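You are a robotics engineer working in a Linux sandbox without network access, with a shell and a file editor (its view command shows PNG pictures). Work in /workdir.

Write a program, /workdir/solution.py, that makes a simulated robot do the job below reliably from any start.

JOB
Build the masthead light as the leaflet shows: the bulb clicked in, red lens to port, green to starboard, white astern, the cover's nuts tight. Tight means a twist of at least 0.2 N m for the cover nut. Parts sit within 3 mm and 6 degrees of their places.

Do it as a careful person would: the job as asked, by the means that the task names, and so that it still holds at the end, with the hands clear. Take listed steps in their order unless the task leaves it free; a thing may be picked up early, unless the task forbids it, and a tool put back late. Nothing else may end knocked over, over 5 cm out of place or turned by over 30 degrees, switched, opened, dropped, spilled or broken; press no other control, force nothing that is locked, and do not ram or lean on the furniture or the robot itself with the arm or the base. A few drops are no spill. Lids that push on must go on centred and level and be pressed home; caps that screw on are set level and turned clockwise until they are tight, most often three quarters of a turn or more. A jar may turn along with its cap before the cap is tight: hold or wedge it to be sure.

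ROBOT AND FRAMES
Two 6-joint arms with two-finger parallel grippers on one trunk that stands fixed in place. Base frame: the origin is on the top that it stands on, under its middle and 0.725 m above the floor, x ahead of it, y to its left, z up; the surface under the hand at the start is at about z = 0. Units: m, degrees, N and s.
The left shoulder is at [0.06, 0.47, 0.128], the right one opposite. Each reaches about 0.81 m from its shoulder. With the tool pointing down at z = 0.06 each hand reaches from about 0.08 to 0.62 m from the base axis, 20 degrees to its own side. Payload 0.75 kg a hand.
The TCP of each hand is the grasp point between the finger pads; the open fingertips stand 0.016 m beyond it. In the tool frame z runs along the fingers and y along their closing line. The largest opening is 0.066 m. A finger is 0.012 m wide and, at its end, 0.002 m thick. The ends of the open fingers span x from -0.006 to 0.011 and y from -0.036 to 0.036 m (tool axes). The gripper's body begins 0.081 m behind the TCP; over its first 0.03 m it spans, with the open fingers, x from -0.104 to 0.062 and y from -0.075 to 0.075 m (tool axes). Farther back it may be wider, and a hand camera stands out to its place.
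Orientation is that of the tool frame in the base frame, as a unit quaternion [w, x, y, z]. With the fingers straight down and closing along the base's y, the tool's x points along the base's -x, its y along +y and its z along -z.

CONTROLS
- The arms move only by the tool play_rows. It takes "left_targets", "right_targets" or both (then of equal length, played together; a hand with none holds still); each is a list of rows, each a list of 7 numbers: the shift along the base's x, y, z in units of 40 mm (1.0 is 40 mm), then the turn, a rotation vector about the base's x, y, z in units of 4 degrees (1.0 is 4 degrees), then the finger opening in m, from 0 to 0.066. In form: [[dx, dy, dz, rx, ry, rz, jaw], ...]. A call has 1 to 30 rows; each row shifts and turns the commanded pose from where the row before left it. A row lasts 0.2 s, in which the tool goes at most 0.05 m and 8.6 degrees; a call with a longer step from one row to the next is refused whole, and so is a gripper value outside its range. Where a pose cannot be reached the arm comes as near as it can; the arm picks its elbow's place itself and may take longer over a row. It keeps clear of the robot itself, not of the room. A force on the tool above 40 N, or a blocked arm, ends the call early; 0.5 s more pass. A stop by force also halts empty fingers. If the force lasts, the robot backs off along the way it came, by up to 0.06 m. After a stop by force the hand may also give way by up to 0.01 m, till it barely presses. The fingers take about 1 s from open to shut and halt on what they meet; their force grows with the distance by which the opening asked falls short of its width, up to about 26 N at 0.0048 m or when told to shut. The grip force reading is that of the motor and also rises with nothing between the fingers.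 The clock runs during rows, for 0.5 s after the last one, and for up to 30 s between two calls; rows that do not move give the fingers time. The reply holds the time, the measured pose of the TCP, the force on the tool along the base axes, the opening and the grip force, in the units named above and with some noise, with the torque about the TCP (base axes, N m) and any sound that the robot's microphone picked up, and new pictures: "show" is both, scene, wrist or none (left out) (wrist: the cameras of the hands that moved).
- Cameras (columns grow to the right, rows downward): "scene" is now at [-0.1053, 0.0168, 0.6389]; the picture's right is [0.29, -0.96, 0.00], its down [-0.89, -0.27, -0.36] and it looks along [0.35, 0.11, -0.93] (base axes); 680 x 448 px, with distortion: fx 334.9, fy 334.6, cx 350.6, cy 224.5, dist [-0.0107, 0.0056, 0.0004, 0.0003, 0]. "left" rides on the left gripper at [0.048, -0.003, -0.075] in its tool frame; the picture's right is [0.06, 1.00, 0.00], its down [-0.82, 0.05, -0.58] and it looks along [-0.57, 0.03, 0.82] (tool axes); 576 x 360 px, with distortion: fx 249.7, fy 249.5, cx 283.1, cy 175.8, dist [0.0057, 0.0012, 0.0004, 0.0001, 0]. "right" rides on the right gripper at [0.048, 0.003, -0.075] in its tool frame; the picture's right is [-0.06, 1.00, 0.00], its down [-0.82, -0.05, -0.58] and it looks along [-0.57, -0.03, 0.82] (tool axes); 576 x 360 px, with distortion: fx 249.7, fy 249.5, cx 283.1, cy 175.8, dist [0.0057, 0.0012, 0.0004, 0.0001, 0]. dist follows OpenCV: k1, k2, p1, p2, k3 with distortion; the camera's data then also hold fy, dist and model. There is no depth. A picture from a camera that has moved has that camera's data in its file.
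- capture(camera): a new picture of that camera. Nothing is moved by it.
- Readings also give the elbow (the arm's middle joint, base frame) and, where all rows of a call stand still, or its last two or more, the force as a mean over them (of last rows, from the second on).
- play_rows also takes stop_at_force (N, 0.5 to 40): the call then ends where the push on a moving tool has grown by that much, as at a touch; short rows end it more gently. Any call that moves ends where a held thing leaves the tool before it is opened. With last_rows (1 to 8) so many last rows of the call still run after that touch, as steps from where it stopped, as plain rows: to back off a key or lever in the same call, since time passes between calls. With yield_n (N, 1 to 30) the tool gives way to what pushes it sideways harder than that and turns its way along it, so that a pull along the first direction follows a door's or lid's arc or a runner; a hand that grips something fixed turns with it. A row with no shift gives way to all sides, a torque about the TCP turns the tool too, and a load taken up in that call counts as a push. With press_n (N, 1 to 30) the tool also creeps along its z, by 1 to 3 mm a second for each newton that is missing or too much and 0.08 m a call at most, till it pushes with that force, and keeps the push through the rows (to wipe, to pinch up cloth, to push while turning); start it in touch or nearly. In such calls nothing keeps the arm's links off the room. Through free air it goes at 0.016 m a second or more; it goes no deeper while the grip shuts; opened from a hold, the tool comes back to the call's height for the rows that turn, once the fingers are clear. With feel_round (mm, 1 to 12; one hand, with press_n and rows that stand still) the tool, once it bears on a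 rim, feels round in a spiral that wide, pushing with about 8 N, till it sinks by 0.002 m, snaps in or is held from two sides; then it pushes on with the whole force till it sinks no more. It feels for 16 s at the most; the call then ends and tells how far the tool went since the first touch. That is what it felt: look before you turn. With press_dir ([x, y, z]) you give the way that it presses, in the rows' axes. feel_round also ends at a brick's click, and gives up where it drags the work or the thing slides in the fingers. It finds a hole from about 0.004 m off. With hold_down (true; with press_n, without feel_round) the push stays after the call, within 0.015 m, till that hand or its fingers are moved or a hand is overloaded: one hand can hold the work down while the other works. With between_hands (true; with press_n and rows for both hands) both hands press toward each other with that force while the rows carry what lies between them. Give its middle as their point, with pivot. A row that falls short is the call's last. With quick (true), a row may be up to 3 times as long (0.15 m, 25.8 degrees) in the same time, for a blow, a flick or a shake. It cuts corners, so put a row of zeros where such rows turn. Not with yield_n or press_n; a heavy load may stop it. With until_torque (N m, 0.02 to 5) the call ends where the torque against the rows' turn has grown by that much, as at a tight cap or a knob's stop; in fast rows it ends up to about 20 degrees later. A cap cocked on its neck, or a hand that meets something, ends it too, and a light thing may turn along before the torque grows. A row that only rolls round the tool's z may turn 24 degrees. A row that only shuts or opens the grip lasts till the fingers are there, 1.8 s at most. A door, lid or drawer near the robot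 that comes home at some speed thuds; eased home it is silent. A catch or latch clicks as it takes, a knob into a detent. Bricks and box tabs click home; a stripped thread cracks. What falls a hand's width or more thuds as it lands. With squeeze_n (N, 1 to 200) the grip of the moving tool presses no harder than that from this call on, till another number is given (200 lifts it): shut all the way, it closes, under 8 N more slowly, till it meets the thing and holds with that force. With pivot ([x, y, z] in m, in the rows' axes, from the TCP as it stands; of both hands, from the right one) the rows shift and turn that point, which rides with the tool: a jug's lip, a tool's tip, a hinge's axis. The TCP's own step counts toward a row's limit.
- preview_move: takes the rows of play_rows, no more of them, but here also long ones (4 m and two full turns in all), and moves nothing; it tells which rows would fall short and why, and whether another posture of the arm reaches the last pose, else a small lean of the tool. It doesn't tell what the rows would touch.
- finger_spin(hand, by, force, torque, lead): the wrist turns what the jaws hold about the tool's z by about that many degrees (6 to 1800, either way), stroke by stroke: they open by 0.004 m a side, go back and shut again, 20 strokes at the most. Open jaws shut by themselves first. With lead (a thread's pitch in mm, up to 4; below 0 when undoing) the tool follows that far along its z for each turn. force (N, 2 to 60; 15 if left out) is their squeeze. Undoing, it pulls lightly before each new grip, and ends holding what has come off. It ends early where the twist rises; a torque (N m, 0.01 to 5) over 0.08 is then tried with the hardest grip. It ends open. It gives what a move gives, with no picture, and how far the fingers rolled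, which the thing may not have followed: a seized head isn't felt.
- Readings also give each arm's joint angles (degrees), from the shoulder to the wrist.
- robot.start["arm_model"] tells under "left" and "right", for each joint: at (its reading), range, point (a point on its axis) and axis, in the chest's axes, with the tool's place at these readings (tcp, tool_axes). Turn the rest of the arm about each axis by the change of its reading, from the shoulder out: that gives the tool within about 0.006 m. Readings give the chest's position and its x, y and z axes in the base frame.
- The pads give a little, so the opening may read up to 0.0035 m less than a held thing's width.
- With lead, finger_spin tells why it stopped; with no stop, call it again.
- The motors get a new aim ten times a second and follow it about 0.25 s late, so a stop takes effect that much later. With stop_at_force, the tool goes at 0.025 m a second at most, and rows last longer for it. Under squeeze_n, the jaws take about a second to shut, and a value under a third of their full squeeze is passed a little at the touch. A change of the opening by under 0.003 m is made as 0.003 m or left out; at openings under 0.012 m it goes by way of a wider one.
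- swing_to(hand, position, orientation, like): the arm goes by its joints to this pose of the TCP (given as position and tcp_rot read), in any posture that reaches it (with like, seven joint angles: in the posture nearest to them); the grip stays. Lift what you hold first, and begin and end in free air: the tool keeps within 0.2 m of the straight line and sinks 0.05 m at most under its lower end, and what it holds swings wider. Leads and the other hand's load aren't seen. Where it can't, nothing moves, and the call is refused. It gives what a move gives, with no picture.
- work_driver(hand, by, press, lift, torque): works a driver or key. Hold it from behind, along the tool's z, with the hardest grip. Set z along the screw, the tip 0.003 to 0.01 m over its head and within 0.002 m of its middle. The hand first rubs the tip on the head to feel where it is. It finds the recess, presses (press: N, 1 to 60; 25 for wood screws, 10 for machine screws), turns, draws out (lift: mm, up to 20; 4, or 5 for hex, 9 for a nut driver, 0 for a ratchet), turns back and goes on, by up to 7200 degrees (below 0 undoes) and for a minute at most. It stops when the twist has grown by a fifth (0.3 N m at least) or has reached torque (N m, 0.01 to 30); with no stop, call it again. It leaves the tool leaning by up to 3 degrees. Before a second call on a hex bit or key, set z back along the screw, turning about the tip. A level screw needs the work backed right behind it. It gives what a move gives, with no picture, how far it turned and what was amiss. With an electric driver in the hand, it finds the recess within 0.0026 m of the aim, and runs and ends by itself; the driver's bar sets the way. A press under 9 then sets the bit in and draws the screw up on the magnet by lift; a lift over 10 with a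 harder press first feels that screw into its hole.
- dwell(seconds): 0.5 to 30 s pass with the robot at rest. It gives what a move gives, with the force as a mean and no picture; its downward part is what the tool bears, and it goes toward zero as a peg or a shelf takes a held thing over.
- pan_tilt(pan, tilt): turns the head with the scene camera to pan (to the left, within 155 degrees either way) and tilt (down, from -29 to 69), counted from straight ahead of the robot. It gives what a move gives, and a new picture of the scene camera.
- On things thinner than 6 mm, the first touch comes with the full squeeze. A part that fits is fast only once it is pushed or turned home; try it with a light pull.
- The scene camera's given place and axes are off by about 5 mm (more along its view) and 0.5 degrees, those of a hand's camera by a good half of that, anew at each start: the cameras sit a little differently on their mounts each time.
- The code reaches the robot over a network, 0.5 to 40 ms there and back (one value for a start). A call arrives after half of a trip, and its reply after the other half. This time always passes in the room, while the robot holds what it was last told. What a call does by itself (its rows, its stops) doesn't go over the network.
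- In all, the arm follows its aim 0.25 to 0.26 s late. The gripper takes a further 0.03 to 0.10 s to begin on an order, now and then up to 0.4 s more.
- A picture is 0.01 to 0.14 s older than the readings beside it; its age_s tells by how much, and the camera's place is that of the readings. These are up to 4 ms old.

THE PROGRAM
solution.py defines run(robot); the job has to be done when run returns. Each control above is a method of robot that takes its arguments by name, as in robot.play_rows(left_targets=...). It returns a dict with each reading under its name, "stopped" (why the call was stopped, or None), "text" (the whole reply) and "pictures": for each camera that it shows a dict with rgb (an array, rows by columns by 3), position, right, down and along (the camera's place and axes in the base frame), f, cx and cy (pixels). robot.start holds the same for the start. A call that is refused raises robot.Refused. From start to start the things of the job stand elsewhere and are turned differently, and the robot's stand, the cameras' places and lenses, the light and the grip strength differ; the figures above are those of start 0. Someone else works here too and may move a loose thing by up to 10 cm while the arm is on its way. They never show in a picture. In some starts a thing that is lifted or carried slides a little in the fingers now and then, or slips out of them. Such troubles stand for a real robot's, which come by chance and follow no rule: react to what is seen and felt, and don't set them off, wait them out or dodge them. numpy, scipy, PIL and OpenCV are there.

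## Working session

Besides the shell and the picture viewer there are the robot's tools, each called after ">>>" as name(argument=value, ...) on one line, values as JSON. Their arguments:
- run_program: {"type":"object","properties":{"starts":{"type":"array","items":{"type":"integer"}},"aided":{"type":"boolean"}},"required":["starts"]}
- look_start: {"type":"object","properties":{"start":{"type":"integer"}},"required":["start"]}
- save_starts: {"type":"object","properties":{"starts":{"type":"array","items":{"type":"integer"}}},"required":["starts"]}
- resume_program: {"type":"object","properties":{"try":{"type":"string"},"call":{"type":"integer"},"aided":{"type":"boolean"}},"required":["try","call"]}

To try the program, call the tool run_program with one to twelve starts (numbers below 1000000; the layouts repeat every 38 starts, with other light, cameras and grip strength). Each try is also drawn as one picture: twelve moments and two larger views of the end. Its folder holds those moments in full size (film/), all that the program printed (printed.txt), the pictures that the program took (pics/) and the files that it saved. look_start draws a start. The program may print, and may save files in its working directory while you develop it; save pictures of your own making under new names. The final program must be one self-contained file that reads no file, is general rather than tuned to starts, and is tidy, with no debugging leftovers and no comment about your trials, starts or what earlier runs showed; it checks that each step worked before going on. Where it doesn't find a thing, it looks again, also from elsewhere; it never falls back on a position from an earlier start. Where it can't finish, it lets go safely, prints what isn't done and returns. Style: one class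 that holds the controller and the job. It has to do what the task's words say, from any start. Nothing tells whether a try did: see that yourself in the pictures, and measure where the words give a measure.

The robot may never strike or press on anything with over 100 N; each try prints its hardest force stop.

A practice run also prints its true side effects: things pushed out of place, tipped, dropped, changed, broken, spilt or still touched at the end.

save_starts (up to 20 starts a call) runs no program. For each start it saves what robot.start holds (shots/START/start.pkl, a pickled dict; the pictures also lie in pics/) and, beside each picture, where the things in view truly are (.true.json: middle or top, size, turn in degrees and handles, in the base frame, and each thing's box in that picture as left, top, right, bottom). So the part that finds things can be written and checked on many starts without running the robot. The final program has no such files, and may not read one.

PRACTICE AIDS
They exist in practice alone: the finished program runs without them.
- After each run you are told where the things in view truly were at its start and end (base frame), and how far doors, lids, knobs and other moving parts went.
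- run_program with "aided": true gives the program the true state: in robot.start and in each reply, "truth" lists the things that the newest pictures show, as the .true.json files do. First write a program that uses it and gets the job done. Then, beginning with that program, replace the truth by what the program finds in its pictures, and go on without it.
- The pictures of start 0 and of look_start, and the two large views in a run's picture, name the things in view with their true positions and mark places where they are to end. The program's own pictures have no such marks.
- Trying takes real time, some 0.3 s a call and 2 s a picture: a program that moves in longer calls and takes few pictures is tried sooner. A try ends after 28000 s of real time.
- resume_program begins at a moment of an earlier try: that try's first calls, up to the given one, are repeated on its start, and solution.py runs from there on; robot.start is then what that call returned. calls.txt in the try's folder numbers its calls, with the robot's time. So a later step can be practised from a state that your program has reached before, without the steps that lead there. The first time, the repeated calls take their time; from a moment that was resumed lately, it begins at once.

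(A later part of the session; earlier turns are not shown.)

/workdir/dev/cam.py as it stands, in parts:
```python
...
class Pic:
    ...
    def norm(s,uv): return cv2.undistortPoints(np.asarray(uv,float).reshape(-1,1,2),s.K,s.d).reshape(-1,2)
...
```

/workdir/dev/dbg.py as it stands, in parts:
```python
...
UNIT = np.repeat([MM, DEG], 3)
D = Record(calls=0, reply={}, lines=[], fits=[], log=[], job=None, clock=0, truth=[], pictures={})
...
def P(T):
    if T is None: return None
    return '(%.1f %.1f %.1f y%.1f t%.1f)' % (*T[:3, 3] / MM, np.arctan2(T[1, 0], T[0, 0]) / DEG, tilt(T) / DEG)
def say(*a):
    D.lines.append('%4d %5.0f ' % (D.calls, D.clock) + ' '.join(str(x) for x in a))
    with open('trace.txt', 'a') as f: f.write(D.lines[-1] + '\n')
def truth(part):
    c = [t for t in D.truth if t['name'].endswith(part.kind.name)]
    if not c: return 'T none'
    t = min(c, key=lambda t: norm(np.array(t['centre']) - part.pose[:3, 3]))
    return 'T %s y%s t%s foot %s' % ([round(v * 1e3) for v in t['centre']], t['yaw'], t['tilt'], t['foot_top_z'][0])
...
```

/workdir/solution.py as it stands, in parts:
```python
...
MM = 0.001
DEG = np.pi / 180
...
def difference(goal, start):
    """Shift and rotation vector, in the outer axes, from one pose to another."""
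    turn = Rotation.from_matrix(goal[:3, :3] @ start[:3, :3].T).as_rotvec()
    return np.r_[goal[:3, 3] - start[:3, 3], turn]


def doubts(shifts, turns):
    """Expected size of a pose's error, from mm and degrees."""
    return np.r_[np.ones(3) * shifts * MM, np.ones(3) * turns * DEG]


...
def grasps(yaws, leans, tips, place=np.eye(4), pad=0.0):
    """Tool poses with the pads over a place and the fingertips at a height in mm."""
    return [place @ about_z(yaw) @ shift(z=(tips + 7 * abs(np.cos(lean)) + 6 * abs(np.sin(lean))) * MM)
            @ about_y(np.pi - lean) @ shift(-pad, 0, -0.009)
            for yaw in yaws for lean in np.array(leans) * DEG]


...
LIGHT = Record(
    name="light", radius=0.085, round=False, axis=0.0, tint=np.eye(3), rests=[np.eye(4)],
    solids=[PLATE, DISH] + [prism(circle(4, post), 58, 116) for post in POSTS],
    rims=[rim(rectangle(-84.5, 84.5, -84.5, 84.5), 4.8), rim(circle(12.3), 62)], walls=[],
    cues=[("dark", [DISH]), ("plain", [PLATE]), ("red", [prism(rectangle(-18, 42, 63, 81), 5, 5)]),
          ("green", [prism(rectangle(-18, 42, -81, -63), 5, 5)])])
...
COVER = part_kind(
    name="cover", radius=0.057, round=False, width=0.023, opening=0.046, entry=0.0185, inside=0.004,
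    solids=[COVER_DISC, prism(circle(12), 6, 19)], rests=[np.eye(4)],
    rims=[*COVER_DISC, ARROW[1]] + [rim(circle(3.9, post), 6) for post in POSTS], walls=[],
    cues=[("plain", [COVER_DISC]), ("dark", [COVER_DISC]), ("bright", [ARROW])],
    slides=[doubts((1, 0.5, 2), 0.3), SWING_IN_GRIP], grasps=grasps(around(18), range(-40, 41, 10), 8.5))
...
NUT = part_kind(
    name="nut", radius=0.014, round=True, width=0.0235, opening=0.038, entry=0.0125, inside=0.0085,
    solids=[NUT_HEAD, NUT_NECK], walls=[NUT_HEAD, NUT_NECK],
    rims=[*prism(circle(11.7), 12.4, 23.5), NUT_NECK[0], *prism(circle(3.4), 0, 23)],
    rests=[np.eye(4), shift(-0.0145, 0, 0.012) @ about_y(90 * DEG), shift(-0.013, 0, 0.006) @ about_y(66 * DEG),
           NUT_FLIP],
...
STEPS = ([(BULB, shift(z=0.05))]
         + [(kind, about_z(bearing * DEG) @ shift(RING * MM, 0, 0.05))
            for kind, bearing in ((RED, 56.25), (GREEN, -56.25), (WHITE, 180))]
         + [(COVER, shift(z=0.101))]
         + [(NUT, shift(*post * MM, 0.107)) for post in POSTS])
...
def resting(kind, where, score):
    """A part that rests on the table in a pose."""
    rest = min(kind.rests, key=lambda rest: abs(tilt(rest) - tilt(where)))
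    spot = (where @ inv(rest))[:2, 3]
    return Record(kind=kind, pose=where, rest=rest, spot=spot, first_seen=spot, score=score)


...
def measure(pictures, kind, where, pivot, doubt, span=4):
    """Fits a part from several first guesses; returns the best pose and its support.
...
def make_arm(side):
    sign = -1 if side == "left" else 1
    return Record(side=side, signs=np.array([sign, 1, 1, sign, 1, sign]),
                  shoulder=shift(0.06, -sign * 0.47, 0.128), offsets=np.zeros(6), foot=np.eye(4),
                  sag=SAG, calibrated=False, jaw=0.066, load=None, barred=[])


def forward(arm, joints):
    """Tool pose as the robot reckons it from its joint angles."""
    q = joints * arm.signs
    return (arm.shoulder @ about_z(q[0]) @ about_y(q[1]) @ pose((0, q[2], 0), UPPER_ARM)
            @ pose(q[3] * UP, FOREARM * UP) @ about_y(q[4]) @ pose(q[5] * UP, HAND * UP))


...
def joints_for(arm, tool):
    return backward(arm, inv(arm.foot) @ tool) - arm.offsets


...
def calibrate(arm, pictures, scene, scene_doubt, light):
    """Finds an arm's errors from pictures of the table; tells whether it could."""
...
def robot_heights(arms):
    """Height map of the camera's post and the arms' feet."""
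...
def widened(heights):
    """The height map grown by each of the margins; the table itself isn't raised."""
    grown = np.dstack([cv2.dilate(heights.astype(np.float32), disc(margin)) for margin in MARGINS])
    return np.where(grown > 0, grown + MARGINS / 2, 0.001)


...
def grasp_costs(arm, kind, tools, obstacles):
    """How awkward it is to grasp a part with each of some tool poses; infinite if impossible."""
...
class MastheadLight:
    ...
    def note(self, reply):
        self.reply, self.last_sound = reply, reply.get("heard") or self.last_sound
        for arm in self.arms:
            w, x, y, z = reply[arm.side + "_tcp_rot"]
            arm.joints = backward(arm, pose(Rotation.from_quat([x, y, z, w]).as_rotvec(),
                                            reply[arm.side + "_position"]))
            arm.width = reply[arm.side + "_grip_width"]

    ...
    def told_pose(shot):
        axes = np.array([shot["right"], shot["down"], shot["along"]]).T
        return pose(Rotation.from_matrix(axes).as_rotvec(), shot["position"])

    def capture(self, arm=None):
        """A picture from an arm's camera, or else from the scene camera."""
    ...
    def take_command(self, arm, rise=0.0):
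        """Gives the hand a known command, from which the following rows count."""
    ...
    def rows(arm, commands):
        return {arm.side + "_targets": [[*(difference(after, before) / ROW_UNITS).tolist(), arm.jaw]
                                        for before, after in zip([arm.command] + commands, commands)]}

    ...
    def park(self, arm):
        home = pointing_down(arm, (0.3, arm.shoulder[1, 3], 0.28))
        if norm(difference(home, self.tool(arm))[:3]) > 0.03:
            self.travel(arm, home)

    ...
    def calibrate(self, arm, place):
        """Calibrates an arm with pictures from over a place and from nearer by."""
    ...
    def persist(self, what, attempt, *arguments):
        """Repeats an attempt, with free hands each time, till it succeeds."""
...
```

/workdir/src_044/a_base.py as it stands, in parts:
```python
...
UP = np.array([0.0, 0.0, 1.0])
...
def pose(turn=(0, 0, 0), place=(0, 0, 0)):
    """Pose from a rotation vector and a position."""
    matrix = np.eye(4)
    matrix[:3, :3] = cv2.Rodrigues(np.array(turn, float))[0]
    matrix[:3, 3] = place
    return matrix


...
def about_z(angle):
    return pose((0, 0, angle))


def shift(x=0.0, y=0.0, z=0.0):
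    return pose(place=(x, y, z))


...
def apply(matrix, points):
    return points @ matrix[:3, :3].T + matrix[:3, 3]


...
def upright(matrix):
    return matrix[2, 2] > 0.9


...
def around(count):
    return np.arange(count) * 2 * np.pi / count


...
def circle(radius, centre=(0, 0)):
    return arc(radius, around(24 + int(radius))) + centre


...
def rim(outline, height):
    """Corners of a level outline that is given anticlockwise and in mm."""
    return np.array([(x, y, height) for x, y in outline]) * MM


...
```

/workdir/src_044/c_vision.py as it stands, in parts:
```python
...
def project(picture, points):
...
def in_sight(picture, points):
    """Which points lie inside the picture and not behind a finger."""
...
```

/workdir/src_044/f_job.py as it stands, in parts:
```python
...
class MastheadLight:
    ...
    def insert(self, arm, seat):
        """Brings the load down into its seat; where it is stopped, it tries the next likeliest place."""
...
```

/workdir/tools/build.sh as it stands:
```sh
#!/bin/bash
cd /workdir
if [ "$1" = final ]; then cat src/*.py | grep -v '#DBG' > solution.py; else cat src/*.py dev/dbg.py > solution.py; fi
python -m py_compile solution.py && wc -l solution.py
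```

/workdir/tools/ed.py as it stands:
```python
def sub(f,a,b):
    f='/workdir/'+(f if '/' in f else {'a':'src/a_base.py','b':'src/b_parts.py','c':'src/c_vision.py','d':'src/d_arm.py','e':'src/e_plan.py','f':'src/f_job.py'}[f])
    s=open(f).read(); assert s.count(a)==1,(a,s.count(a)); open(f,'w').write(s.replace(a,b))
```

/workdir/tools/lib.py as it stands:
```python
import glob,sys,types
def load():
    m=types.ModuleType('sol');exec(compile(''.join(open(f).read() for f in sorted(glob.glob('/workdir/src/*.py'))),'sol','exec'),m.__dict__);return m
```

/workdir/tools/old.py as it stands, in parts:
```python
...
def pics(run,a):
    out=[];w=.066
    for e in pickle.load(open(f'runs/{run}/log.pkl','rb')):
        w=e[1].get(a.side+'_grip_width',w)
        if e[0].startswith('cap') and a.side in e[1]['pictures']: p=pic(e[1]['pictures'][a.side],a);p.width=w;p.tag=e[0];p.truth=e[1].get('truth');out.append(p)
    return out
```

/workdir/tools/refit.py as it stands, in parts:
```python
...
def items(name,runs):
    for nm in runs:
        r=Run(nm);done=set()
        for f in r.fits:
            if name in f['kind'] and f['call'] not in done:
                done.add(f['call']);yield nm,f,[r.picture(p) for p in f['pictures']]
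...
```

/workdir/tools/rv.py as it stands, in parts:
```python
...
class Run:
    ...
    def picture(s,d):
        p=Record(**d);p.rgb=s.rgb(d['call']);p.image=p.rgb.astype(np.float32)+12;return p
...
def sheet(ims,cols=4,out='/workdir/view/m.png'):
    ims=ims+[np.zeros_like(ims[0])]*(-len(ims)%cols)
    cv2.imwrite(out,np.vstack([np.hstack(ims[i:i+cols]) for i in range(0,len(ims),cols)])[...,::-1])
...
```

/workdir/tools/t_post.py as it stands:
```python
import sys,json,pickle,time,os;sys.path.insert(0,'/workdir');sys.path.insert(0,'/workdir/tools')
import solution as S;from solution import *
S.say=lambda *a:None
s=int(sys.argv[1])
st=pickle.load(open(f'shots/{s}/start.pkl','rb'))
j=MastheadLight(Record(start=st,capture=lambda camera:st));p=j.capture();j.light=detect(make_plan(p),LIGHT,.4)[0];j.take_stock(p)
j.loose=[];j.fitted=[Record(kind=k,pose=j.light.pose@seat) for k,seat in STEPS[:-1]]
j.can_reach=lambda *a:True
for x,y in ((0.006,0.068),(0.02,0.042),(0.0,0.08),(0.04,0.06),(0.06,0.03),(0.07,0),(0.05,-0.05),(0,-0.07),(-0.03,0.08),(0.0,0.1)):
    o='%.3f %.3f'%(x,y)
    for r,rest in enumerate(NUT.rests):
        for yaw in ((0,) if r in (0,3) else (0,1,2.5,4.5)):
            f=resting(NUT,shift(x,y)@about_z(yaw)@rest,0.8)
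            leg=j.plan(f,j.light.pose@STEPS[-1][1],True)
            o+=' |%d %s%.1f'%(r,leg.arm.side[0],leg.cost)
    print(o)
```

View /workdir/view/m.png

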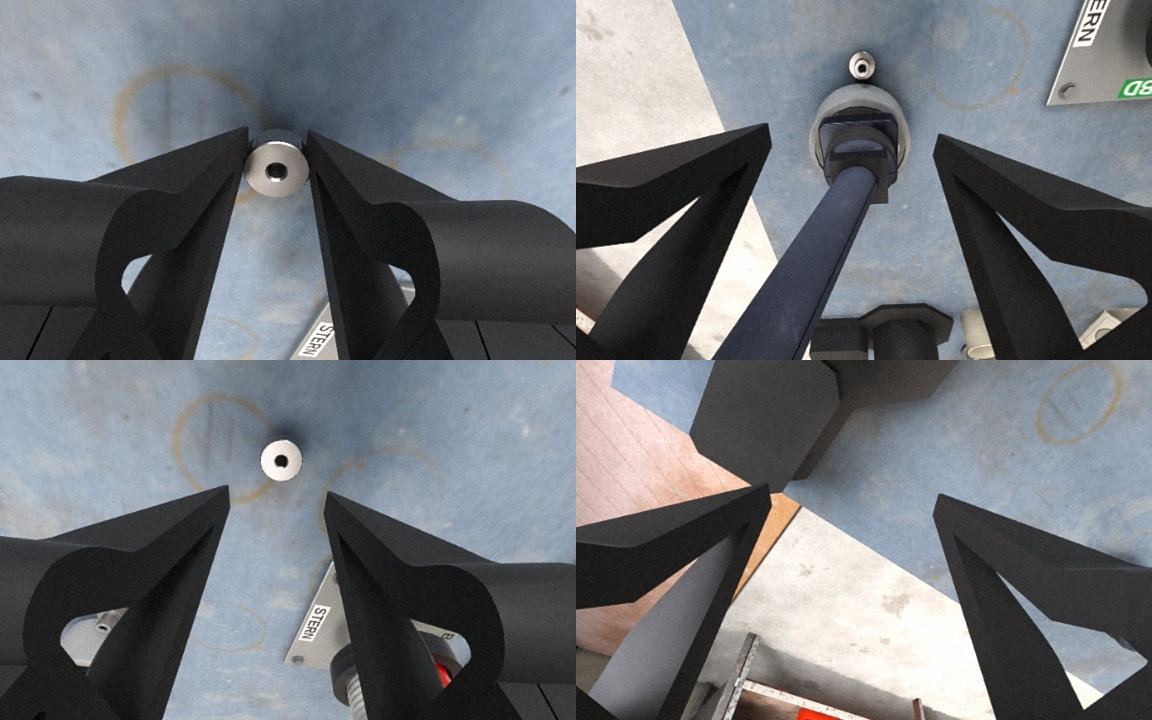

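```bash
cd /workdir; cat > /tmp/foot.py <<'E'
import sys;sys.path.insert(0,'/workdir/tools')
from rv import *
c=[]
for name in ('044_start170','035_start112','042_start153','044_start167'):
    r=Run(name)
    for k,d in r.pics.items():
        if not d['arm'] or k not in r.files: continue
        p=Record(**d);q=apply(inv(p.pose),np.array([0,0,0.02]))
        if q[2]>0 and abs(q[0]/q[2])<.9 and -.55<q[1]/q[2]<.5:
            p.image=np.zeros((360,576,3))
            s=in_sight(p,np.r_[rim(circle(45),0),rim(circle(30),60)]).mean()
            if s>.8:c.append((q[2],name,k,r,p.pose[:3,3]))
c.sort(key=lambda e:e[0]);seen=[];ims=[]
for z,name,k,r,eye in c:
    if any(norm(eye-s)<0.07 for s in seen):continue
    seen.append(eye);p=r.picture(r.pics[k]);print(name,k,z,eye)
    cc=project(p,np.array([0,0,0.04]));w=0.22/z*250;s=420/w
    M=np.array([[s,0,210-s*cc[0]],[0,s,210-s*cc[1]]])
    im=cv2.warpAffine((255*(p.rgb/255)**.6).astype(np.uint8),M,(420,420),flags=cv2.INTER_CUBIC)
    for pts,col in ((rim(circle(50),0),(255,0,255)),(rim(circle(50),20),(255,255,0)),(rim(circle(30),60),(0,255,255)),(np.outer(np.arange(0,.3,.01),UP),(255,0,0))):
        for u in project(p,pts)*s+M[:,2]: cv2.circle(im,tuple(int(v) for v in np.round(u*16)),14,col,-1,cv2.LINE_AA,4)
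    ims.append(im)
    if len(ims)==6:break
sheet(ims,3)
E
python /tmp/foot.py
```

```text
044_start167 357 0.36001767730589285 [ 0.25 -0.23  0.22]
044_start170 15 0.36601091680738 [0.3  0.21 0.22]
044_start167 363 0.36765828339222956 [ 0.33 -0.09  0.24]
044_start170 977 0.3810994065262686 [0.26 0.08 0.31]
044_start170 389 0.39112561902446064 [0.37 0.07 0.23]
044_start170 836 0.4494607730955289 [0.36 0.21 0.3 ]
```

View /workdir/view/m.png

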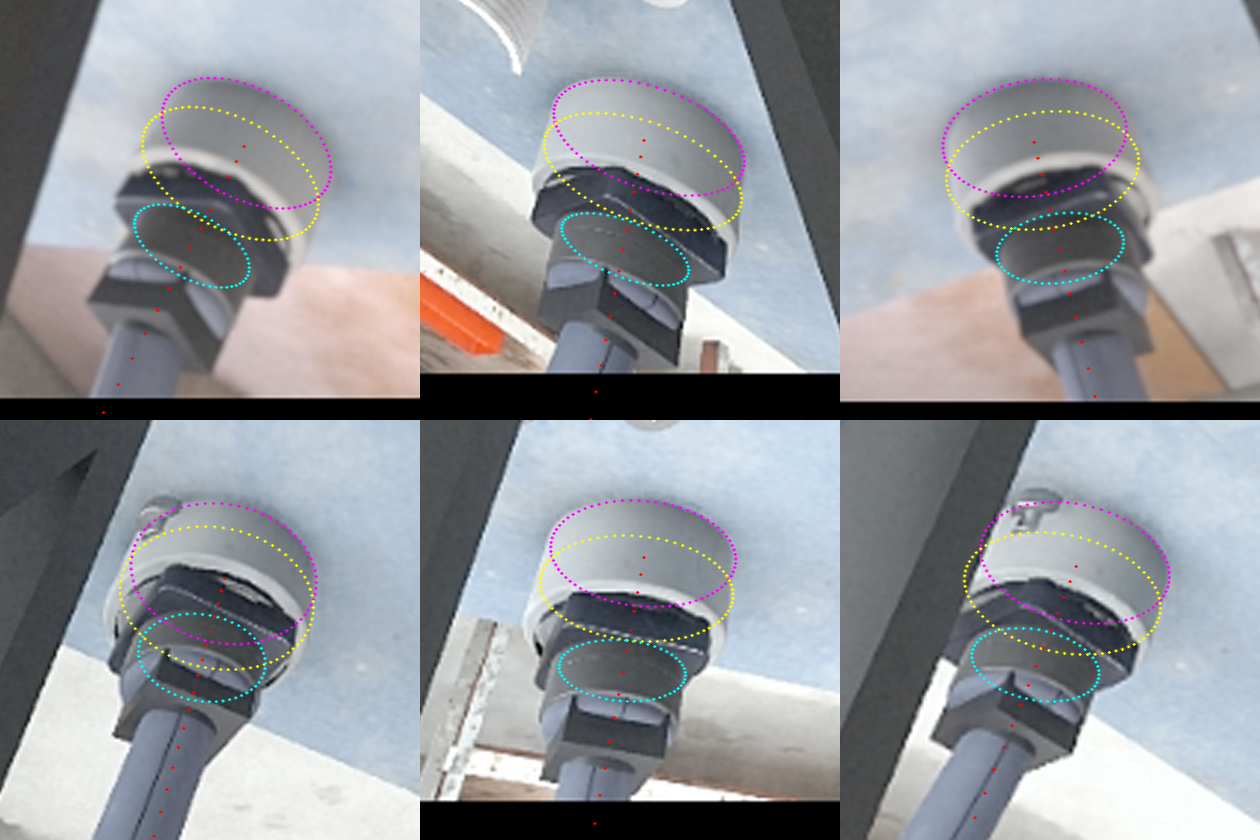

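```bash
cd /workdir; cat tools/ed.py; cp -r src src_045; python - <<'E'
import sys;sys.path.insert(0,'tools')
from ed import sub
sub('e','0.06 * (post < 0.056)','0.06 * (post < 0.051)')
sub('e','''        stops = [shift(*spot) @ about_z(yaw) @ rest for spot in spots for yaw in around(12)
                 for rest in kind.rests[:1 if upright(part.pose) else 2]]''','''        rests = [rest for rest in kind.rests[:2] if rest is not part.rest and not upright(part.rest)] + [part.rest]
        stops = [shift(*spot) @ about_z(yaw) @ rest for spot in spots for yaw in around(12) for rest in rests]''')
E
tools/build.sh; time python tools/t_post.py 21
```

```text
def sub(f,a,b):
    f='/workdir/'+(f if '/' in f else {'a':'src/a_base.py','b':'src/b_parts.py','c':'src/c_vision.py','d':'src/d_arm.py','e':'src/e_plan.py','f':'src/f_job.py'}[f])
    s=open(f).read(); assert s.count(a)==1,(a,s.count(a)); open(f,'w').write(s.replace(a,b))
1531 solution.py
0.006 0.068 |0 l7.1 |1 linf |1 linf |1 linf |1 linf |2 linf |2 l7.4 |2 linf |2 linf |3 linf
0.020 0.042 |0 linf |1 linf |1 linf |1 linf |1 linf |2 linf |2 linf |2 linf |2 linf |3 linf
0.000 0.080 |0 l3.4 |1 linf |1 l7.5 |1 l7.7 |1 linf |2 linf |2 l3.7 |2 l7.3 |2 linf |3 l11.3
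0.040 0.060 |0 l3.4 |1 linf |1 l4.1 |1 linf |1 linf |2 linf |2 l3.6 |2 linf |2 l10.1 |3 l11.3
0.060 0.030 |0 r4.6 |1 l7.6 |1 linf |1 linf |1 linf |2 l7.2 |2 l7.3 |2 linf |2 linf |3 r12.2
0.070 0.000 |0 l3.7 |1 l3.9 |1 linf |1 l11.7 |1 linf |2 r3.5 |2 linf |2 linf |2 linf |3 l7.9
0.050 -0.050 |0 l3.7 |1 linf |1 linf |1 r8.2 |1 linf |2 linf |2 linf |2 r7.9 |2 linf |3 r11.9
0.000 -0.070 |0 r7.2 |1 linf |1 r12.1 |1 linf |1 linf |2 linf |2 linf |2 linf |2 r4.4 |3 linf
-0.030 0.080 |0 l3.4 |1 linf |1 linf |1 l7.7 |1 linf |2 linf |2 l4.4 |2 l7.3 |2 linf |3 l11.3
0.000 0.100 |0 l1.0 |1 l4.7 |1 l6.8 |1 l3.8 |1 linf |2 l4.3 |2 l3.5 |2 l3.4 |2 l6.9 |3 l10.4
real	1m30.597s
user	1m30.264s
sys	0m0.370s
```

```bash
cd /workdir; cat > /tmp/p2.py <<'E'
import sys;sys.path.insert(0,'/workdir')
import solution as S;from solution import *
arms=[make_arm('left'),make_arm('right')]
ob=widened(robot_heights(arms))
for x,y in ((0.006,0.068),(0.045,0.045),(0.065,0.0)):
  print(x,y)
  for arm in arms[:1]:
    for lean in (-60,-50,-45,-40,-30,-20,0,20,30,40,45,50,60):
        T=shift(x,y)@np.array(grasps(around(18),[lean],2.8))
        c=grasp_costs(arm,NUT,T,ob);c0=grasp_costs(arm,NUT,T,widened(0*robot_heights(arms)))
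        print('%4d'%lean,' '.join(' -- ' if np.isinf(b) else ' xx ' if np.isinf(a) else '%4.1f'%a for a,b in zip(c,c0)))
E
python /tmp/p2.py
```

```text
0.006 0.068
 -60  --   --   --   --   --   --   --   --   --   --   --   --   --   --   --   --   --   -- 
 -50  --   --   --   --   --   --   --   --   --   --   --   --   --   --   --   --   --   -- 
 -45  xx   xx   xx   --   --   --   --   xx   xx   xx   xx   xx   --   --   --   xx   xx   xx 
 -40  xx   xx   xx   --   --   --   xx   xx   xx   xx   xx   xx   --   --   --   --   xx   xx 
 -30  xx   xx   xx   xx   --   4.6  xx   xx   xx   xx   xx   --   --   --   --   --   xx   xx 
 -20  xx   xx   xx   xx   --   xx   xx   xx   xx   xx   xx   --   --   --   --   --   --   xx 
   0  --   --   --   --   --   --   --   --   --   --   --   --   --   --   --   --   --   -- 
  20  xx   xx   --   --   --   --   --   --   xx   xx   xx   xx   xx   xx   xx   xx   xx   xx 
  30  xx   xx   --   --   --   --   --   xx   xx   xx   xx   xx   xx   --   xx   xx   xx   xx 
  40  xx   xx   xx   --   --   --   --   xx   xx   xx   xx   xx   --   --   --   xx   xx   xx 
  45  xx   xx   xx   --   --   --   xx   xx   xx   xx   xx   xx   --   --   --   --   xx   xx 
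  50  xx   xx   xx   --   --   --   xx   xx   xx   xx   xx   --   --   --   --   --   xx   xx 
  60  --   --   --   --   --   --   --   --   --   --   --   --   --   --   --   --   --   -- 
0.045 0.045
 -60  --   --   --   --   --   --   --   --   --   --   --   --   --   --   --   --   --   -- 
 -50  --   --   --   --   --   --   --   --   --   --   --   --   --   --   --   --   --   -- 
 -45  xx   xx   4.9  --   --   --   --   xx   xx   xx   xx   --   --   --   --   xx   xx   xx 
 -40  xx   xx   4.8  xx   --   --   xx   xx   xx   xx   xx   --   --   --   --   xx   xx   xx 
 -30  xx   xx   4.6  xx   xx   xx   xx   xx   xx   --   --   --   --   --   --   xx   xx   xx 
 -20  xx   xx   xx   xx   --   xx   xx   xx   --   --   --   --   --   --   --   xx   xx   xx 
   0  --   --   --   --   --   --   --   --   --   --   --   --   --   --   --   --   --   -- 
  20  --   --   --   --   --   --   xx   xx   xx   xx   xx   xx   xx   xx   xx   xx   xx   -- 
  30  --   --   --   --   --   --   xx   xx   xx   xx   xx   xx   xx   xx   xx   xx   xx   xx 
  40  xx   xx   --   --   --   --   xx   xx   xx   xx   xx   1.9  4.9  --   --   xx   xx   xx 
  45  xx   xx   --   --   --   --   xx   xx   xx   xx   xx   2.0  --   --   --   --   xx   xx 
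  50  xx   xx   --   --   --   --   xx   xx   xx   xx   xx   2.1  --   --   --   --   xx   xx 
  60  --   --   --   --   --   --   --   --   --   --   --   --   --   --   --   --   --   -- 
0.065 0.0
 -60  --   --   --   --   --   --   --   --   --   --   --   --   --   --   --   --   --   -- 
 -50  --   --   --   --   --   --   --   --   --   --   --   --   --   --   --   --   --   -- 
 -45  1.8  xx   xx   --   --   --   --   xx   xx   xx   --   --   --   --   --   --   xx   xx 
 -40  1.7  xx   xx   xx   --   --   xx   xx   xx   --   --   --   --   --   --   xx   xx   xx 
 -30  1.5  xx   xx   xx   xx   xx   xx   --   --   --   --   --   --   --   xx   xx   xx   xx 
 -20  4.3  xx   xx   xx   xx   xx   --   --   --   --   --   --   --   --   xx   xx   xx   xx 
   0  --   --   --   --   --   --   --   --   --   --   --   --   --   --   --   --   --   -- 
  20  --   --   --   --   --   --   xx   xx   xx   xx   xx   xx   xx   xx   xx   --   --   -- 
  30  --   --   --   --   --   --   xx   xx   xx   xx   xx   xx   xx   xx   xx   xx   --   -- 
  40  --   --   --   --   --   --   xx   xx   4.7  1.8  4.8  xx   xx   --   --   xx   xx   xx 
  45  xx   --   --   --   --   --   --   xx   4.8  1.8  4.9  xx   --   --   --   --   xx   xx 
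  50  xx   --   --   --   --   --   --   xx   4.9  1.9  5.0  xx   --   --   --   --   xx   xx 
  60  --   --   --   --   --   --   --   --   --   --   --   --   --   --   --   --   --   -- 
```

```bash
cd /workdir; tail -3 runs/045_start173/calls.txt; python - <<'E'
import sys;sys.path.insert(0,'tools')
from ed import sub
sub('b','(-45, -20, 0, 20, 45), 2.8','(-45, -30, 0, 30, 45), 2.8')
E
cat > dev/resume.py <<'E'

class Resumed(MastheadLight):
    """Goes on with a light that has DONE parts fitted; needs the truth."""
    DONE = 7
    def __init__(self, robot):
        start = dict(robot.dwell(seconds=0.5))
        start['pictures'] = {s: robot.capture(camera=s)['pictures'][s] for s in ('left', 'right')}
        robot.start = start
        super().__init__(robot)
    def prepare(self):
        for arm in self.arms:
            self.take_command(arm)
            self.park(arm)
        self.note(self.robot.pan_tilt(pan=5, tilt=63))
        told = self.told_pose(self.reply["pictures"]["scene"])
        self.capture()
        t = [t for t in D.truth if t['name'].endswith('cover')][0]
        self.light = resting(LIGHT, shift(*t['centre'][:2]), 1)
        self.arms.sort(key=lambda arm: norm(self.light.spot - arm.shoulder[:2, 3]))
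        pictures, scene = self.calibrate(self.arms[0], self.light.spot)
        self.head = inv(told) @ scene.pose
        self.light.pose, support = measure(pictures[-6:], COVER, self.light.pose @ STEPS[4][1], self.light.pose, doubts(3, 0))
        self.light.pose = self.light.pose @ inv(STEPS[4][1])
        say('light', support, P(self.light.pose))
        self.fitted = [Record(kind=k, pose=self.light.pose @ s) for k, s in STEPS[:self.DONE]]
    def run(self):
        self.prepare()
        arm = self.arms[0]
        for bearing in (90, 45, 0):
            for lean in (-45, -30, -20, 30, 45):
                out = ''
                for r in (45, 50, 55, 60, 65, 70, 80):
                    T = about_z(bearing * DEG) @ shift(r * MM) @ grasps([np.pi * (lean > 0)], [lean], 2.8)[0]
                    poses = [forward(arm, j) for j in np.linspace(arm.joints, joints_for(arm, T), 10)[1:]]
                    text = self.robot.preview_move(**self.rows(arm, poses))['text']
                    out += ' %d:%s' % (r, 'ok' if 'row 9' not in text else 'body' if 'body' in text else 'no')
                say('PREVIEW', bearing, lean, out)
        for kind, seat in STEPS[self.DONE:]:
            self.persist('fit', self.try_step, kind, seat)
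        print('done')
MastheadLight = Resumed
E
tools/build.sh; cat dev/resume.py >> solution.py; python -m py_compile solution.py
```

```text
852 1448.4 s capture
853 1465.6 s play_rows
854 1466.3 s swing_to
1531 solution.py
```

>>> resume_program(try="045_start173", call=854, aided=true)

```text
start 173: the program ran to its end; ended at 2100 s after 526 calls; force stops 0; side effects: none; picture: runs/046_start173/film.png
truly, at the start (base frame, m): red lens middle [0.314, 0.211, 0.025], turned -141.0 degrees; green lens middle [0.271, 0.507, 0.025], turned -175.0 degrees; white lens middle [0.18, 0.258, 0.025], turned 174.0 degrees; light cover middle [0.295, -0.1, 0.01], turned 5.0 degrees; led bulb middle [0.248, 0.239, 0.022], turned -154.0 degrees; cover nut middle [0.128, 0.169, 0.012], turned 139.0 degrees; cover nut middle [0.131, 0.263, 0.012], turned 30.0 degrees; cover nut middle [0.121, 0.068, 0.012], turned -140.0 degrees; bulb block middle [0.328, 0.42, 0.007], turned -90.0 degrees; leaflet middle [0.545, -0.62, 0.133], turned -90.0 degrees; catch pot middle [0.278, -0.58, 0.043], turned -90.0 degrees; liner cup middle [0.198, -0.42, 0.033], turned -90.0 degrees; leaflet middle [0.505, 0.122, 0.133], turned -85.0 degrees; pot lid middle [0.363, -0.78, 0.017], turned -90.0 degrees
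truly, at the end (base frame, m): white lens middle [0.246, 0.099, 0.075], turned 180.0 degrees; light cover middle [0.278, 0.1, 0.11], turned -90.0 degrees; cover nut middle [0.321, 0.1, 0.118], turned -42.0 degrees; cover nut middle [0.262, 0.061, 0.118], turned -168.0 degrees; cover nut middle [0.006, 0.068, 0.012], turned 1.0 degrees; liner cup middle [0.198, -0.42, 0.033], turned -90.0 degrees; catch pot middle [0.278, -0.58, 0.043], turned -90.0 degrees; leaflet middle [0.545, -0.62, 0.133], turned -90.0 degrees; pot lid middle [0.363, -0.78, 0.017], turned -90.0 degrees; rim seal middle [0.198, -0.78, 0.007], turned -90.0 degrees
Trying to fit: something is in the left hand's way.
Trying to fit: something is in the left hand's way.
Trying to fit: something is in the left hand's way.
Trying to fit: something is in the left hand's way.
Trying to fit: something is in the left hand's way.
Trying to fit: something is in the left hand's way.
RuntimeError('could not fit')
```

```bash
cd /workdir; cut -c1-230 runs/046_start173/trace.txt | grep -v "^    " | head -90
```

```text
  47  1518 cal left [139 154  57  97 190 104 194  70  40 166 122 160 537] median 0.75 
  47  1518 cal left [ 494  538  292  359  536  389  587  302  206  533  479  546 1811] median 0.62 
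  47  1518 light 0.7649776954305973 (280.1 100.3 -0.3 y-1.3 t0.0)
  54  1518 PREVIEW 90 -45  45:ok 50:ok 55:ok 60:ok 65:ok 70:ok 80:ok
  61  1518 PREVIEW 90 -30  45:ok 50:ok 55:ok 60:ok 65:ok 70:ok 80:ok
  68  1518 PREVIEW 90 -20  45:ok 50:ok 55:ok 60:ok 65:ok 70:ok 80:ok
  75  1518 PREVIEW 90 30  45:ok 50:ok 55:ok 60:ok 65:ok 70:ok 80:ok
  82  1518 PREVIEW 90 45  45:ok 50:ok 55:ok 60:ok 65:ok 70:ok 80:ok
  89  1518 PREVIEW 45 -45  45:ok 50:ok 55:ok 60:ok 65:ok 70:ok 80:ok
  96  1518 PREVIEW 45 -30  45:ok 50:ok 55:ok 60:ok 65:ok 70:ok 80:ok
 103  1518 PREVIEW 45 -20  45:ok 50:body 55:body 60:ok 65:ok 70:ok 80:ok
 110  1518 PREVIEW 45 30  45:ok 50:body 55:ok 60:ok 65:ok 70:ok 80:ok
 117  1518 PREVIEW 45 45  45:ok 50:ok 55:ok 60:ok 65:ok 70:ok 80:ok
 124  1518 PREVIEW 0 -45  45:ok 50:ok 55:ok 60:ok 65:ok 70:ok 80:ok
 131  1518 PREVIEW 0 -30  45:body 50:body 55:ok 60:ok 65:ok 70:ok 80:ok
 138  1518 PREVIEW 0 -20  45:body 50:body 55:body 60:ok 65:ok 70:ok 80:ok
 145  1518 PREVIEW 0 30  45:body 50:body 55:ok 60:ok 65:ok 70:ok 80:ok
 152  1518 PREVIEW 0 45  45:ok 50:ok 55:ok 60:ok 65:ok 70:ok 80:ok
 156  1542 stock nut [(0.89, 0, [8.0, 68.0])]
 157  1542 left hand would fall short: row 9 (row 9: the arm would meet the robot's body; short by 0.087 m and 27.0 degrees; another posture of the arm reaches the last pose)
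 158  1542 left hand would fall short: row 9 (row 9: the arm would meet the robot's body; short by 0.087 m and 27.0 degrees; another posture of the arm reaches the last pose)
 159  1542 left hand would fall short: row 9 (row 9: the arm would meet the robot's body; short by 0.087 m and 27.0 degrees; another posture of the arm reaches the last pose)
 160  1542 left hand would fall short: row 9 (row 9: the arm would meet the robot's body; short by 0.087 m and 27.0 degrees; another posture of the arm reaches the last pose)
 161  1542 left hand would fall short: row 9 (row 9: the arm would meet the robot's body; short by 0.087 m and 27.0 degrees; another posture of the arm reaches the last pose)
 162  1542 left hand would fall short: row 9 (row 9: the arm would meet the robot's body; short by 0.087 m and 27.0 degrees; another posture of the arm reaches the last pose)
 163  1542 left hand would fall short: row 9 (row 9: the arm would meet the robot's body; short by 0.087 m and 27.0 degrees; another posture of the arm reaches the last pose)
 164  1542 left hand would fall short: row 9 (row 9: the arm would meet the robot's body; short by 0.087 m and 27.0 degrees; another posture of the arm reaches the last pose)
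 165  1542 left hand would fall short: row 9 (row 9: the arm would meet the robot's body; short by 0.087 m and 27.0 degrees; another posture of the arm reaches the last pose)
 166  1542 left hand would fall short: row 9 (row 9: the arm would meet the robot's body; short by 0.087 m and 27.0 degrees; another posture of the arm reaches the last pose)
 167  1542 left hand would fall short: row 9 (row 9: the arm would meet the robot's body; short by 0.087 m and 27.0 degrees; another posture of the arm reaches the last pose)
 168  1542 left hand would fall short: row 9 (row 9: the arm would meet the robot's body; short by 0.087 m and 27.0 degrees; another posture of the arm reaches the last pose)
 169  1542 left hand would fall short: row 9 (row 9: the arm would meet the robot's body; short by 0.087 m and 27.0 degrees; another posture of the arm reaches the last pose)
 170  1542 left hand would fall short: row 9 (row 9: the arm would meet the robot's body; short by 0.087 m and 27.0 degrees; another posture of the arm reaches the last pose)
 171  1542 left hand would fall short: row 9 (row 9: the arm would meet the robot's body; short by 0.087 m and 27.0 degrees; another posture of the arm reaches the last pose)
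 172  1542 left hand would fall short: row 9 (row 9: the arm would meet the robot's body; short by 0.087 m and 27.0 degrees; another posture of the arm reaches the last pose)
 173  1542 left hand would fall short: row 9 (row 9: the arm would meet the robot's body; short by 0.087 m and 27.0 degrees; another posture of the arm reaches the last pose)
 174  1542 left hand would fall short: row 9 (row 9: the arm would meet the robot's body; short by 0.087 m and 27.0 degrees; another posture of the arm reaches the last pose)
 175  1542 left hand would fall short: row 9 (row 9: the arm would meet the robot's body; short by 0.087 m and 27.0 degrees; another posture of the arm reaches the last pose)
 176  1542 left hand would fall short: row 9 (row 9: the arm would meet the robot's body; short by 0.087 m and 27.0 degrees; another posture of the arm reaches the last pose)
 177  1542 left hand would fall short: row 9 (row 9: the arm would meet the robot's body; short by 0.087 m and 27.0 degrees; another posture of the arm reaches the last pose)
 178  1542 left hand would fall short: row 9 (row 9: the arm would meet the robot's body; short by 0.087 m and 27.0 degrees; another posture of the arm reaches the last pose)
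 179  1542 left hand would fall short: row 9 (row 9: the arm would meet the robot's body; short by 0.087 m and 27.0 degrees; another posture of the arm reaches the last pose)
 180  1542 left hand would fall short: row 9 (row 9: the arm would meet the robot's body; short by 0.087 m and 27.0 degrees; another posture of the arm reaches the last pose)
 181  1542 left hand would fall short: row 9 (row 9: the arm would meet the robot's body; short by 0.087 m and 27.0 degrees; another posture of the arm reaches the last pose)
 182  1542 left hand would fall short: row 9 (row 9: the arm would meet the robot's body; short by 0.087 m and 27.0 degrees; another posture of the arm reaches the last pose)
 183  1542 left hand would fall short: row 9 (row 9: the arm would meet the robot's body; short by 0.087 m and 27.0 degrees; another posture of the arm reaches the last pose)
 184  1542 left hand would fall short: row 9 (row 9: the arm would meet the robot's body; short by 0.087 m and 27.0 degrees; another posture of the arm reaches the last pose)
 185  1542 left hand would fall short: row 9 (row 9: the arm would meet the robot's body; short by 0.087 m and 27.0 degrees; another posture of the arm reaches the last pose)
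 186  1542 left hand would fall short: row 9 (row 9: the arm would meet the robot's body; short by 0.087 m and 27.0 degrees; another posture of the arm reaches the last pose)
 187  1542 left hand would fall short: row 9 (row 9: the arm would meet the robot's body; short by 0.087 m and 27.0 degrees; another posture of the arm reaches the last pose)
 188  1542 left hand would fall short: row 9 (row 9: the arm would meet the robot's body; short by 0.087 m and 27.0 degrees; another posture of the arm reaches the last pose)
 189  1542 left hand would fall short: row 9 (row 9: the arm would meet the robot's body; short by 0.087 m and 27.0 degrees; another posture of the arm reaches the last pose)
 190  1542 left hand would fall short: row 9 (row 9: the arm would meet the robot's body; short by 0.087 m and 27.0 degrees; another posture of the arm reaches the last pose)
 191  1542 left hand would fall short: row 9 (row 9: the arm would meet the robot's body; short by 0.087 m and 27.0 degrees; another posture of the arm reaches the last pose)
 192  1542 left hand would fall short: row 9 (row 9: the arm would meet the robot's body; short by 0.087 m and 27.0 degrees; another posture of the arm reaches the last pose)
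 193  1542 left hand would fall short: row 9 (row 9: the arm would meet the robot's body; short by 0.087 m and 27.0 degrees; another posture of the arm reaches the last pose)
 194  1542 left hand would fall short: row 9 (row 9: the arm would meet the robot's body; short by 0.087 m and 27.0 degrees; another posture of the arm reaches the last pose)
 195  1542 left hand would fall short: row 9 (row 9: the arm would meet the robot's body; short by 0.087 m and 27.0 degrees; another posture of the arm reaches the last pose)
 196  1542 left hand would fall short: row 9 (row 9: the arm would meet the robot's body; short by 0.087 m and 27.0 degrees; another posture of the arm reaches the last pose)
 200  1573 inspect nut score 0.54 support 0.89 (8.2 67.6 23.0 y180.0 t180.0) T [6, 68, 12] y1.0 t180 foot 0.0
 201  1573 left hand would fall short: row 1, 2, 3, 4, 5, 6, 7, 8, 9 (row 1: the arm would meet the robot's body; short by 0.018 m and 8.0 degrees; another posture of the arm reaches the last pose)
 201  1573 leg nut left cost 175.42 grasp (7.4 72.0 19.7 y-80.0 t150.0) stop (158.0 220.0 23.0 y-0.0 t180.0)
 209  1600 inspect nut score 0.63 support 0.77 (7.8 67.3 23.0 y180.0 t180.0) T [6, 68, 12] y1.0 t180 foot 0.0
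 212  1604 blocked [11.0, 9.2] [ 0.04 -0.37 -9.09  0.16 -0.15 -0.13]
 212  1604 MISHAP something is in the left hand's way [('cover nut', [0.006, 0.068, 0.012], 1.0, 180)]
 219  1624 stock nut [(0.89, 0, [8.0, 68.0])]
 220  1624 left hand would fall short: row 9 (row 9: the arm would meet the robot's body; short by 0.07 m and 21.0 degrees; another posture of the arm reaches the last pose)
 221  1624 left hand would fall short: row 9 (row 9: the arm would meet the robot's body; short by 0.07 m and 21.0 degrees; another posture of the arm reaches the last pose)
 222  1624 left hand would fall short: row 9 (row 9: the arm would meet the robot's body; short by 0.07 m and 21.0 degrees; another posture of the arm reaches the last pose)
 223  1624 left hand would fall short: row 9 (row 9: the arm would meet the robot's body; short by 0.07 m and 21.0 degrees; another posture of the arm reaches the last pose)
 224  1624 left hand would fall short: row 9 (row 9: the arm would meet the robot's body; short by 0.07 m and 21.0 degrees; another posture of the arm reaches the last pose)
 225  1624 left hand would fall short: row 9 (row 9: the arm would meet the robot's body; short by 0.07 m and 21.0 degrees; another posture of the arm reaches the last pose)
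 226  1624 left hand would fall short: row 9 (row 9: the arm would meet the robot's body; short by 0.07 m and 21.0 degrees; another posture of the arm reaches the last pose)
 227  1624 left hand would fall short: row 9 (row 9: the arm would meet the robot's body; short by 0.07 m and 21.0 degrees; another posture of the arm reaches the last pose)
 228  1624 left hand would fall short: row 9 (row 9: the arm would meet the robot's body; short by 0.07 m and 21.0 degrees; another posture of the arm reaches the last pose)
 229  1624 left hand would fall short: row 9 (row 9: the arm would meet the robot's body; short by 0.07 m and 21.0 degrees; another posture of the arm reaches the last pose)
 230  1624 left hand would fall short: row 9 (row 9: the arm would meet the robot's body; short by 0.07 m and 21.0 degrees; another posture of the arm reaches the last pose)
 231  1624 left hand would fall short: row 9 (row 9: the arm would meet the robot's body; short by 0.07 m and 21.0 degrees; another posture of the arm reaches the last pose)
 232  1624 left hand would fall short: row 9 (row 9: the arm would meet the robot's body; short by 0.07 m and 21.0 degrees; another posture of the arm reaches the last pose)
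 233  1624 left hand would fall short: row 9 (row 9: the arm would meet the robot's body; short by 0.07 m and 21.0 degrees; another posture of the arm reaches the last pose)
 234  1624 left hand would fall short: row 9 (row 9: the arm would meet the robot's body; short by 0.07 m and 21.0 degrees; another posture of the arm reaches the last pose)
 235  1624 left hand would fall short: row 9 (row 9: the arm would meet the robot's body; short by 0.07 m and 21.0 degrees; another posture of the arm reaches the last pose)
 236  1624 left hand would fall short: row 9 (row 9: the arm would meet the robot's body; short by 0.07 m and 21.0 degrees; another posture of the arm reaches the last pose)
 237  1624 left hand would fall short: row 9 (row 9: the arm would meet the robot's body; short by 0.07 m and 21.0 degrees; another posture of the arm reaches the last pose)
 238  1624 left hand would fall short: row 9 (row 9: the arm would meet the robot's body; short by 0.07 m and 21.0 degrees; another posture of the arm reaches the last pose)
 239  1624 left hand would fall short: row 9 (row 9: the arm would meet the robot's body; short by 0.07 m and 21.0 degrees; another posture of the arm reaches the last pose)
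 240  1624 left hand would fall short: row 9 (row 9: the arm would meet the robot's body; short by 0.07 m and 21.0 degrees; another posture of the arm reaches the last pose)
 241  1624 left hand would fall short: row 9 (row 9: the arm would meet the robot's body; short by 0.07 m and 21.0 degrees; another posture of the arm reaches the last pose)
 242  1624 left hand would fall short: row 9 (row 9: the arm would meet the robot's body; short by 0.07 m and 21.0 degrees; another posture of the arm reaches the last pose)
 243  1624 left hand would fall short: row 9 (row 9: the arm would meet the robot's body; short by 0.07 m and 21.0 degrees; another posture of the arm reaches the last pose)
```

```bash
cd /workdir; python - <<'E'
s=open('dev/resume.py').read()
a=s.index("        for bearing in (90, 45, 0):");b=s.index("        for kind, seat in STEPS[self.DONE:]")
open('dev/resume.py','w').write(s[:a]+s[b:])
open('dev/prev.py','w').write('''
class Prev(Resumed):
    def run(self):
        self.prepare()
        arm = self.arms[0]
        self.park(arm)
        say('offsets', arm.offsets / DEG, difference(arm.foot, np.eye(4)) / UNIT)
        for jaw, x, y in ((0.066, 0.007, 0.068), (0.038, 0.007, 0.068), (0.038, 0.02, 0.042)):
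            arm.jaw = jaw
            say(jaw, x, y)
            for lean in (-60, -45, -30, 30, 45, 60):
                out = ''
                for yaw in range(-40, 41, 10):
                    T = shift(x, y) @ grasps([np.pi * (lean > 0) + np.arctan2(y, x) + yaw * DEG], [lean], 2.8)[0]
                    q = joints_for(arm, T)
                    poses = [forward(arm, j) for j in np.linspace(arm.joints, q, 10)[1:]]
                    text = self.robot.preview_move(**self.rows(arm, poses))['text']
                    out += ' %4s(%3.0f %2.0f %4.0f)' % ('ok' if 'row 9' not in text and ', 9' not in text else 'body' if 'body' in text else 'no', *q[3:] / DEG)
                say('%3d' % lean, out)
        say(text)
MastheadLight = Prev
''')
E
tools/build.sh; cat dev/resume.py dev/prev.py >> solution.py; python -m py_compile solution.py
```

```text
1531 solution.py
```

>>> resume_program(try="045_start173", call=854, aided=true)

```text
start 173: the program ran to its end; ended at 1540 s after 212 calls; force stops 0; side effects: none; picture: runs/047_start173/film.png
truly, at the start (base frame, m): red lens middle [0.314, 0.211, 0.025], turned -141.0 degrees; green lens middle [0.271, 0.507, 0.025], turned -175.0 degrees; white lens middle [0.18, 0.258, 0.025], turned 174.0 degrees; light cover middle [0.295, -0.1, 0.01], turned 5.0 degrees; led bulb middle [0.248, 0.239, 0.022], turned -154.0 degrees; cover nut middle [0.128, 0.169, 0.012], turned 139.0 degrees; cover nut middle [0.131, 0.263, 0.012], turned 30.0 degrees; cover nut middle [0.121, 0.068, 0.012], turned -140.0 degrees; bulb block middle [0.328, 0.42, 0.007], turned -90.0 degrees; leaflet middle [0.545, -0.62, 0.133], turned -90.0 degrees; catch pot middle [0.278, -0.58, 0.043], turned -90.0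 degrees; liner cup middle [0.198, -0.42, 0.033], turned -90.0 degrees; leaflet middle [0.505, 0.122, 0.133], turned -85.0 degrees; pot lid middle [0.363, -0.78, 0.017], turned -90.0 degrees
truly, at the end (base frame, m): white lens middle [0.246, 0.099, 0.075], turned 180.0 degrees; light cover middle [0.278, 0.1, 0.11], turned -90.0 degrees; cover nut middle [0.321, 0.1, 0.118], turned -42.0 degrees; cover nut middle [0.262, 0.061, 0.118], turned -168.0 degrees; cover nut middle [0.006, 0.068, 0.012], turned 1.0 degrees; liner cup middle [0.198, -0.42, 0.033], turned -90.0 degrees; bulb block middle [0.328, 0.42, 0.007], turned -90.0 degrees; catch pot middle [0.278, -0.58, 0.043], turned -90.0 degrees; leaflet middle [0.545, -0.62, 0.133], turned -90.0 degrees; pot lid middle [0.363, -0.78, 0.017], turned -90.0 degrees; rim seal middle [0.198, -0.78, 0.007], turned -90.0 degrees; leaflet middle [0.505, 0.122, 0.133], turned -85.0 degrees
```

```bash
cd /workdir; cut -c1-330 runs/047_start173/trace.txt | grep -v "^    " | head -40
```

```text
  47  1518 cal left [128 140  56  96 187 107 191  76  40 169 108 161 523] median 0.73 
  47  1518 cal left [ 504  533  269  361  547  376  590  330  198  537  477  573 1787] median 0.59 
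  47  1518 light 0.7540623586768648 (280.9 100.3 -0.2 y-1.1 t0.0)
  50  1537 offsets [-0.38 -0.16  0.02  1.43  2.72 -1.44] [12.16  1.45  1.77 -0.2   0.34  0.  ]
  50  1537 0.066 0.007 0.068
  59  1537 -60  body(103 47   29) body(121 43   22) body(141 41   15) body(164 40    6) body(-173 40   -2) body(-151 41  -10) body(-130 43  -18) body(-112 46  -24) body(-96 51  -30)
  68  1537 -45  body( 82 32   56) body( 96 24   52) body(117 17   43) body(150 12   22) body(-165 11  -11) body(-128 16  -36) body(-105 22  -48) body(-89 30  -52) body(-78 37  -54)
  77  1537 -30  body( 44 28   97) body( 42 21  109) body( 35 15  126) body( 17 10  156) body(-13 10 -163) body(-36 14 -130) body(-45 20 -110) body(-47 26  -97) body(-47 33  -88)
  86  1537  30  body( 44 28  -83) body( 42 21  -71) body( 35 15  -54)   ok( 17 10  -24)   ok(-13 10   17) body(-36 14   50) body(-45 20   70) body(-47 26   83) body(-47 33   92)
  95  1537  45  body( 82 32 -124)   ok( 96 24 -128) body(117 17 -137) body(150 12 -158) body(-165 11  169) body(-128 16  144) body(-105 22  132) body(-89 30  128) body(-78 37  126)
 104  1537  60    ok(103 47 -151)   ok(121 43 -158) body(141 41 -165) body(164 40 -174) body(-173 40  178) body(-151 41  170) body(-130 43  162) body(-112 46  156) body(-96 51  150)
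 104  1537 0.038 0.007 0.068
 113  1537 -60  body(103 47   29) body(121 43   22) body(141 41   15) body(164 40    6) body(-173 40   -2) body(-151 41  -10) body(-130 43  -18) body(-112 46  -24) body(-96 51  -30)
 122  1537 -45  body( 82 32   56) body( 96 24   52) body(117 17   43) body(150 12   22) body(-165 11  -11) body(-128 16  -36) body(-105 22  -48) body(-89 30  -52) body(-78 37  -54)
 131  1537 -30  body( 44 28   97) body( 42 21  109) body( 35 15  126) body( 17 10  156) body(-13 10 -163) body(-36 14 -130) body(-45 20 -110) body(-47 26  -97) body(-47 33  -88)
 140  1537  30  body( 44 28  -83) body( 42 21  -71) body( 35 15  -54)   ok( 17 10  -24)   ok(-13 10   17) body(-36 14   50) body(-45 20   70) body(-47 26   83) body(-47 33   92)
 149  1537  45  body( 82 32 -124)   ok( 96 24 -128) body(117 17 -137) body(150 12 -158) body(-165 11  169) body(-128 16  144) body(-105 22  132) body(-89 30  128) body(-78 37  126)
 158  1537  60    ok(103 47 -151)   ok(121 43 -158) body(141 41 -165) body(164 40 -174) body(-173 40  178) body(-151 41  170) body(-130 43  162) body(-112 46  156) body(-96 51  150)
 158  1537 0.038 0.02 0.042
 167  1537 -60  body( 75 59   42) body( 86 52   39) body(100 47   33) body(117 42   27) body(137 39   18) body(159 37    9) body(-178 37   -1) body(-155 38  -10) body(-133 40  -19)
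 176  1537 -45  body( 60 49   59) body( 68 41   60) body( 77 33   60) body( 90 25   58) body(108 17   51) body(138 11   32) body(-172  9   -7) body(-129 13  -38) body(-104 20  -51)
 185  1537 -30  body( 39 44   82) body( 41 37   90) body( 41 30   99) body( 40 24  110) body( 34 17  127) body( 19 13  152) body( -7 11 -172) body(-29 14 -139) body(-41 20 -117)
 194  1537  30  body( 39 44  -98) body( 41 37  -90) body( 41 30  -81) body( 40 24  -70) body( 34 17  -53) body( 19 13  -28) body( -7 11    8) body(-29 14   41) body(-41 20   63)
 203  1537  45  body( 60 49 -121) body( 68 41 -120) body( 77 33 -120) body( 90 25 -122) body(108 17 -129) body(138 11 -148) body(-172  9  173) body(-129 13  142) body(-104 20  129)
 212  1537  60  body( 75 59 -138) body( 86 52 -141)   ok(100 47 -147) body(117 42 -153) body(137 39 -162) body(159 37 -171) body(-178 37  179) body(-155 38  170) body(-133 40  161)
 212  1537 left hand would fall short: row 9 (row 9: the arm would meet the robot's body; short by 0.114 m and 19.0 degrees; another posture of the arm reaches the last pose)
 212  1537 cpu 12.316854496
```

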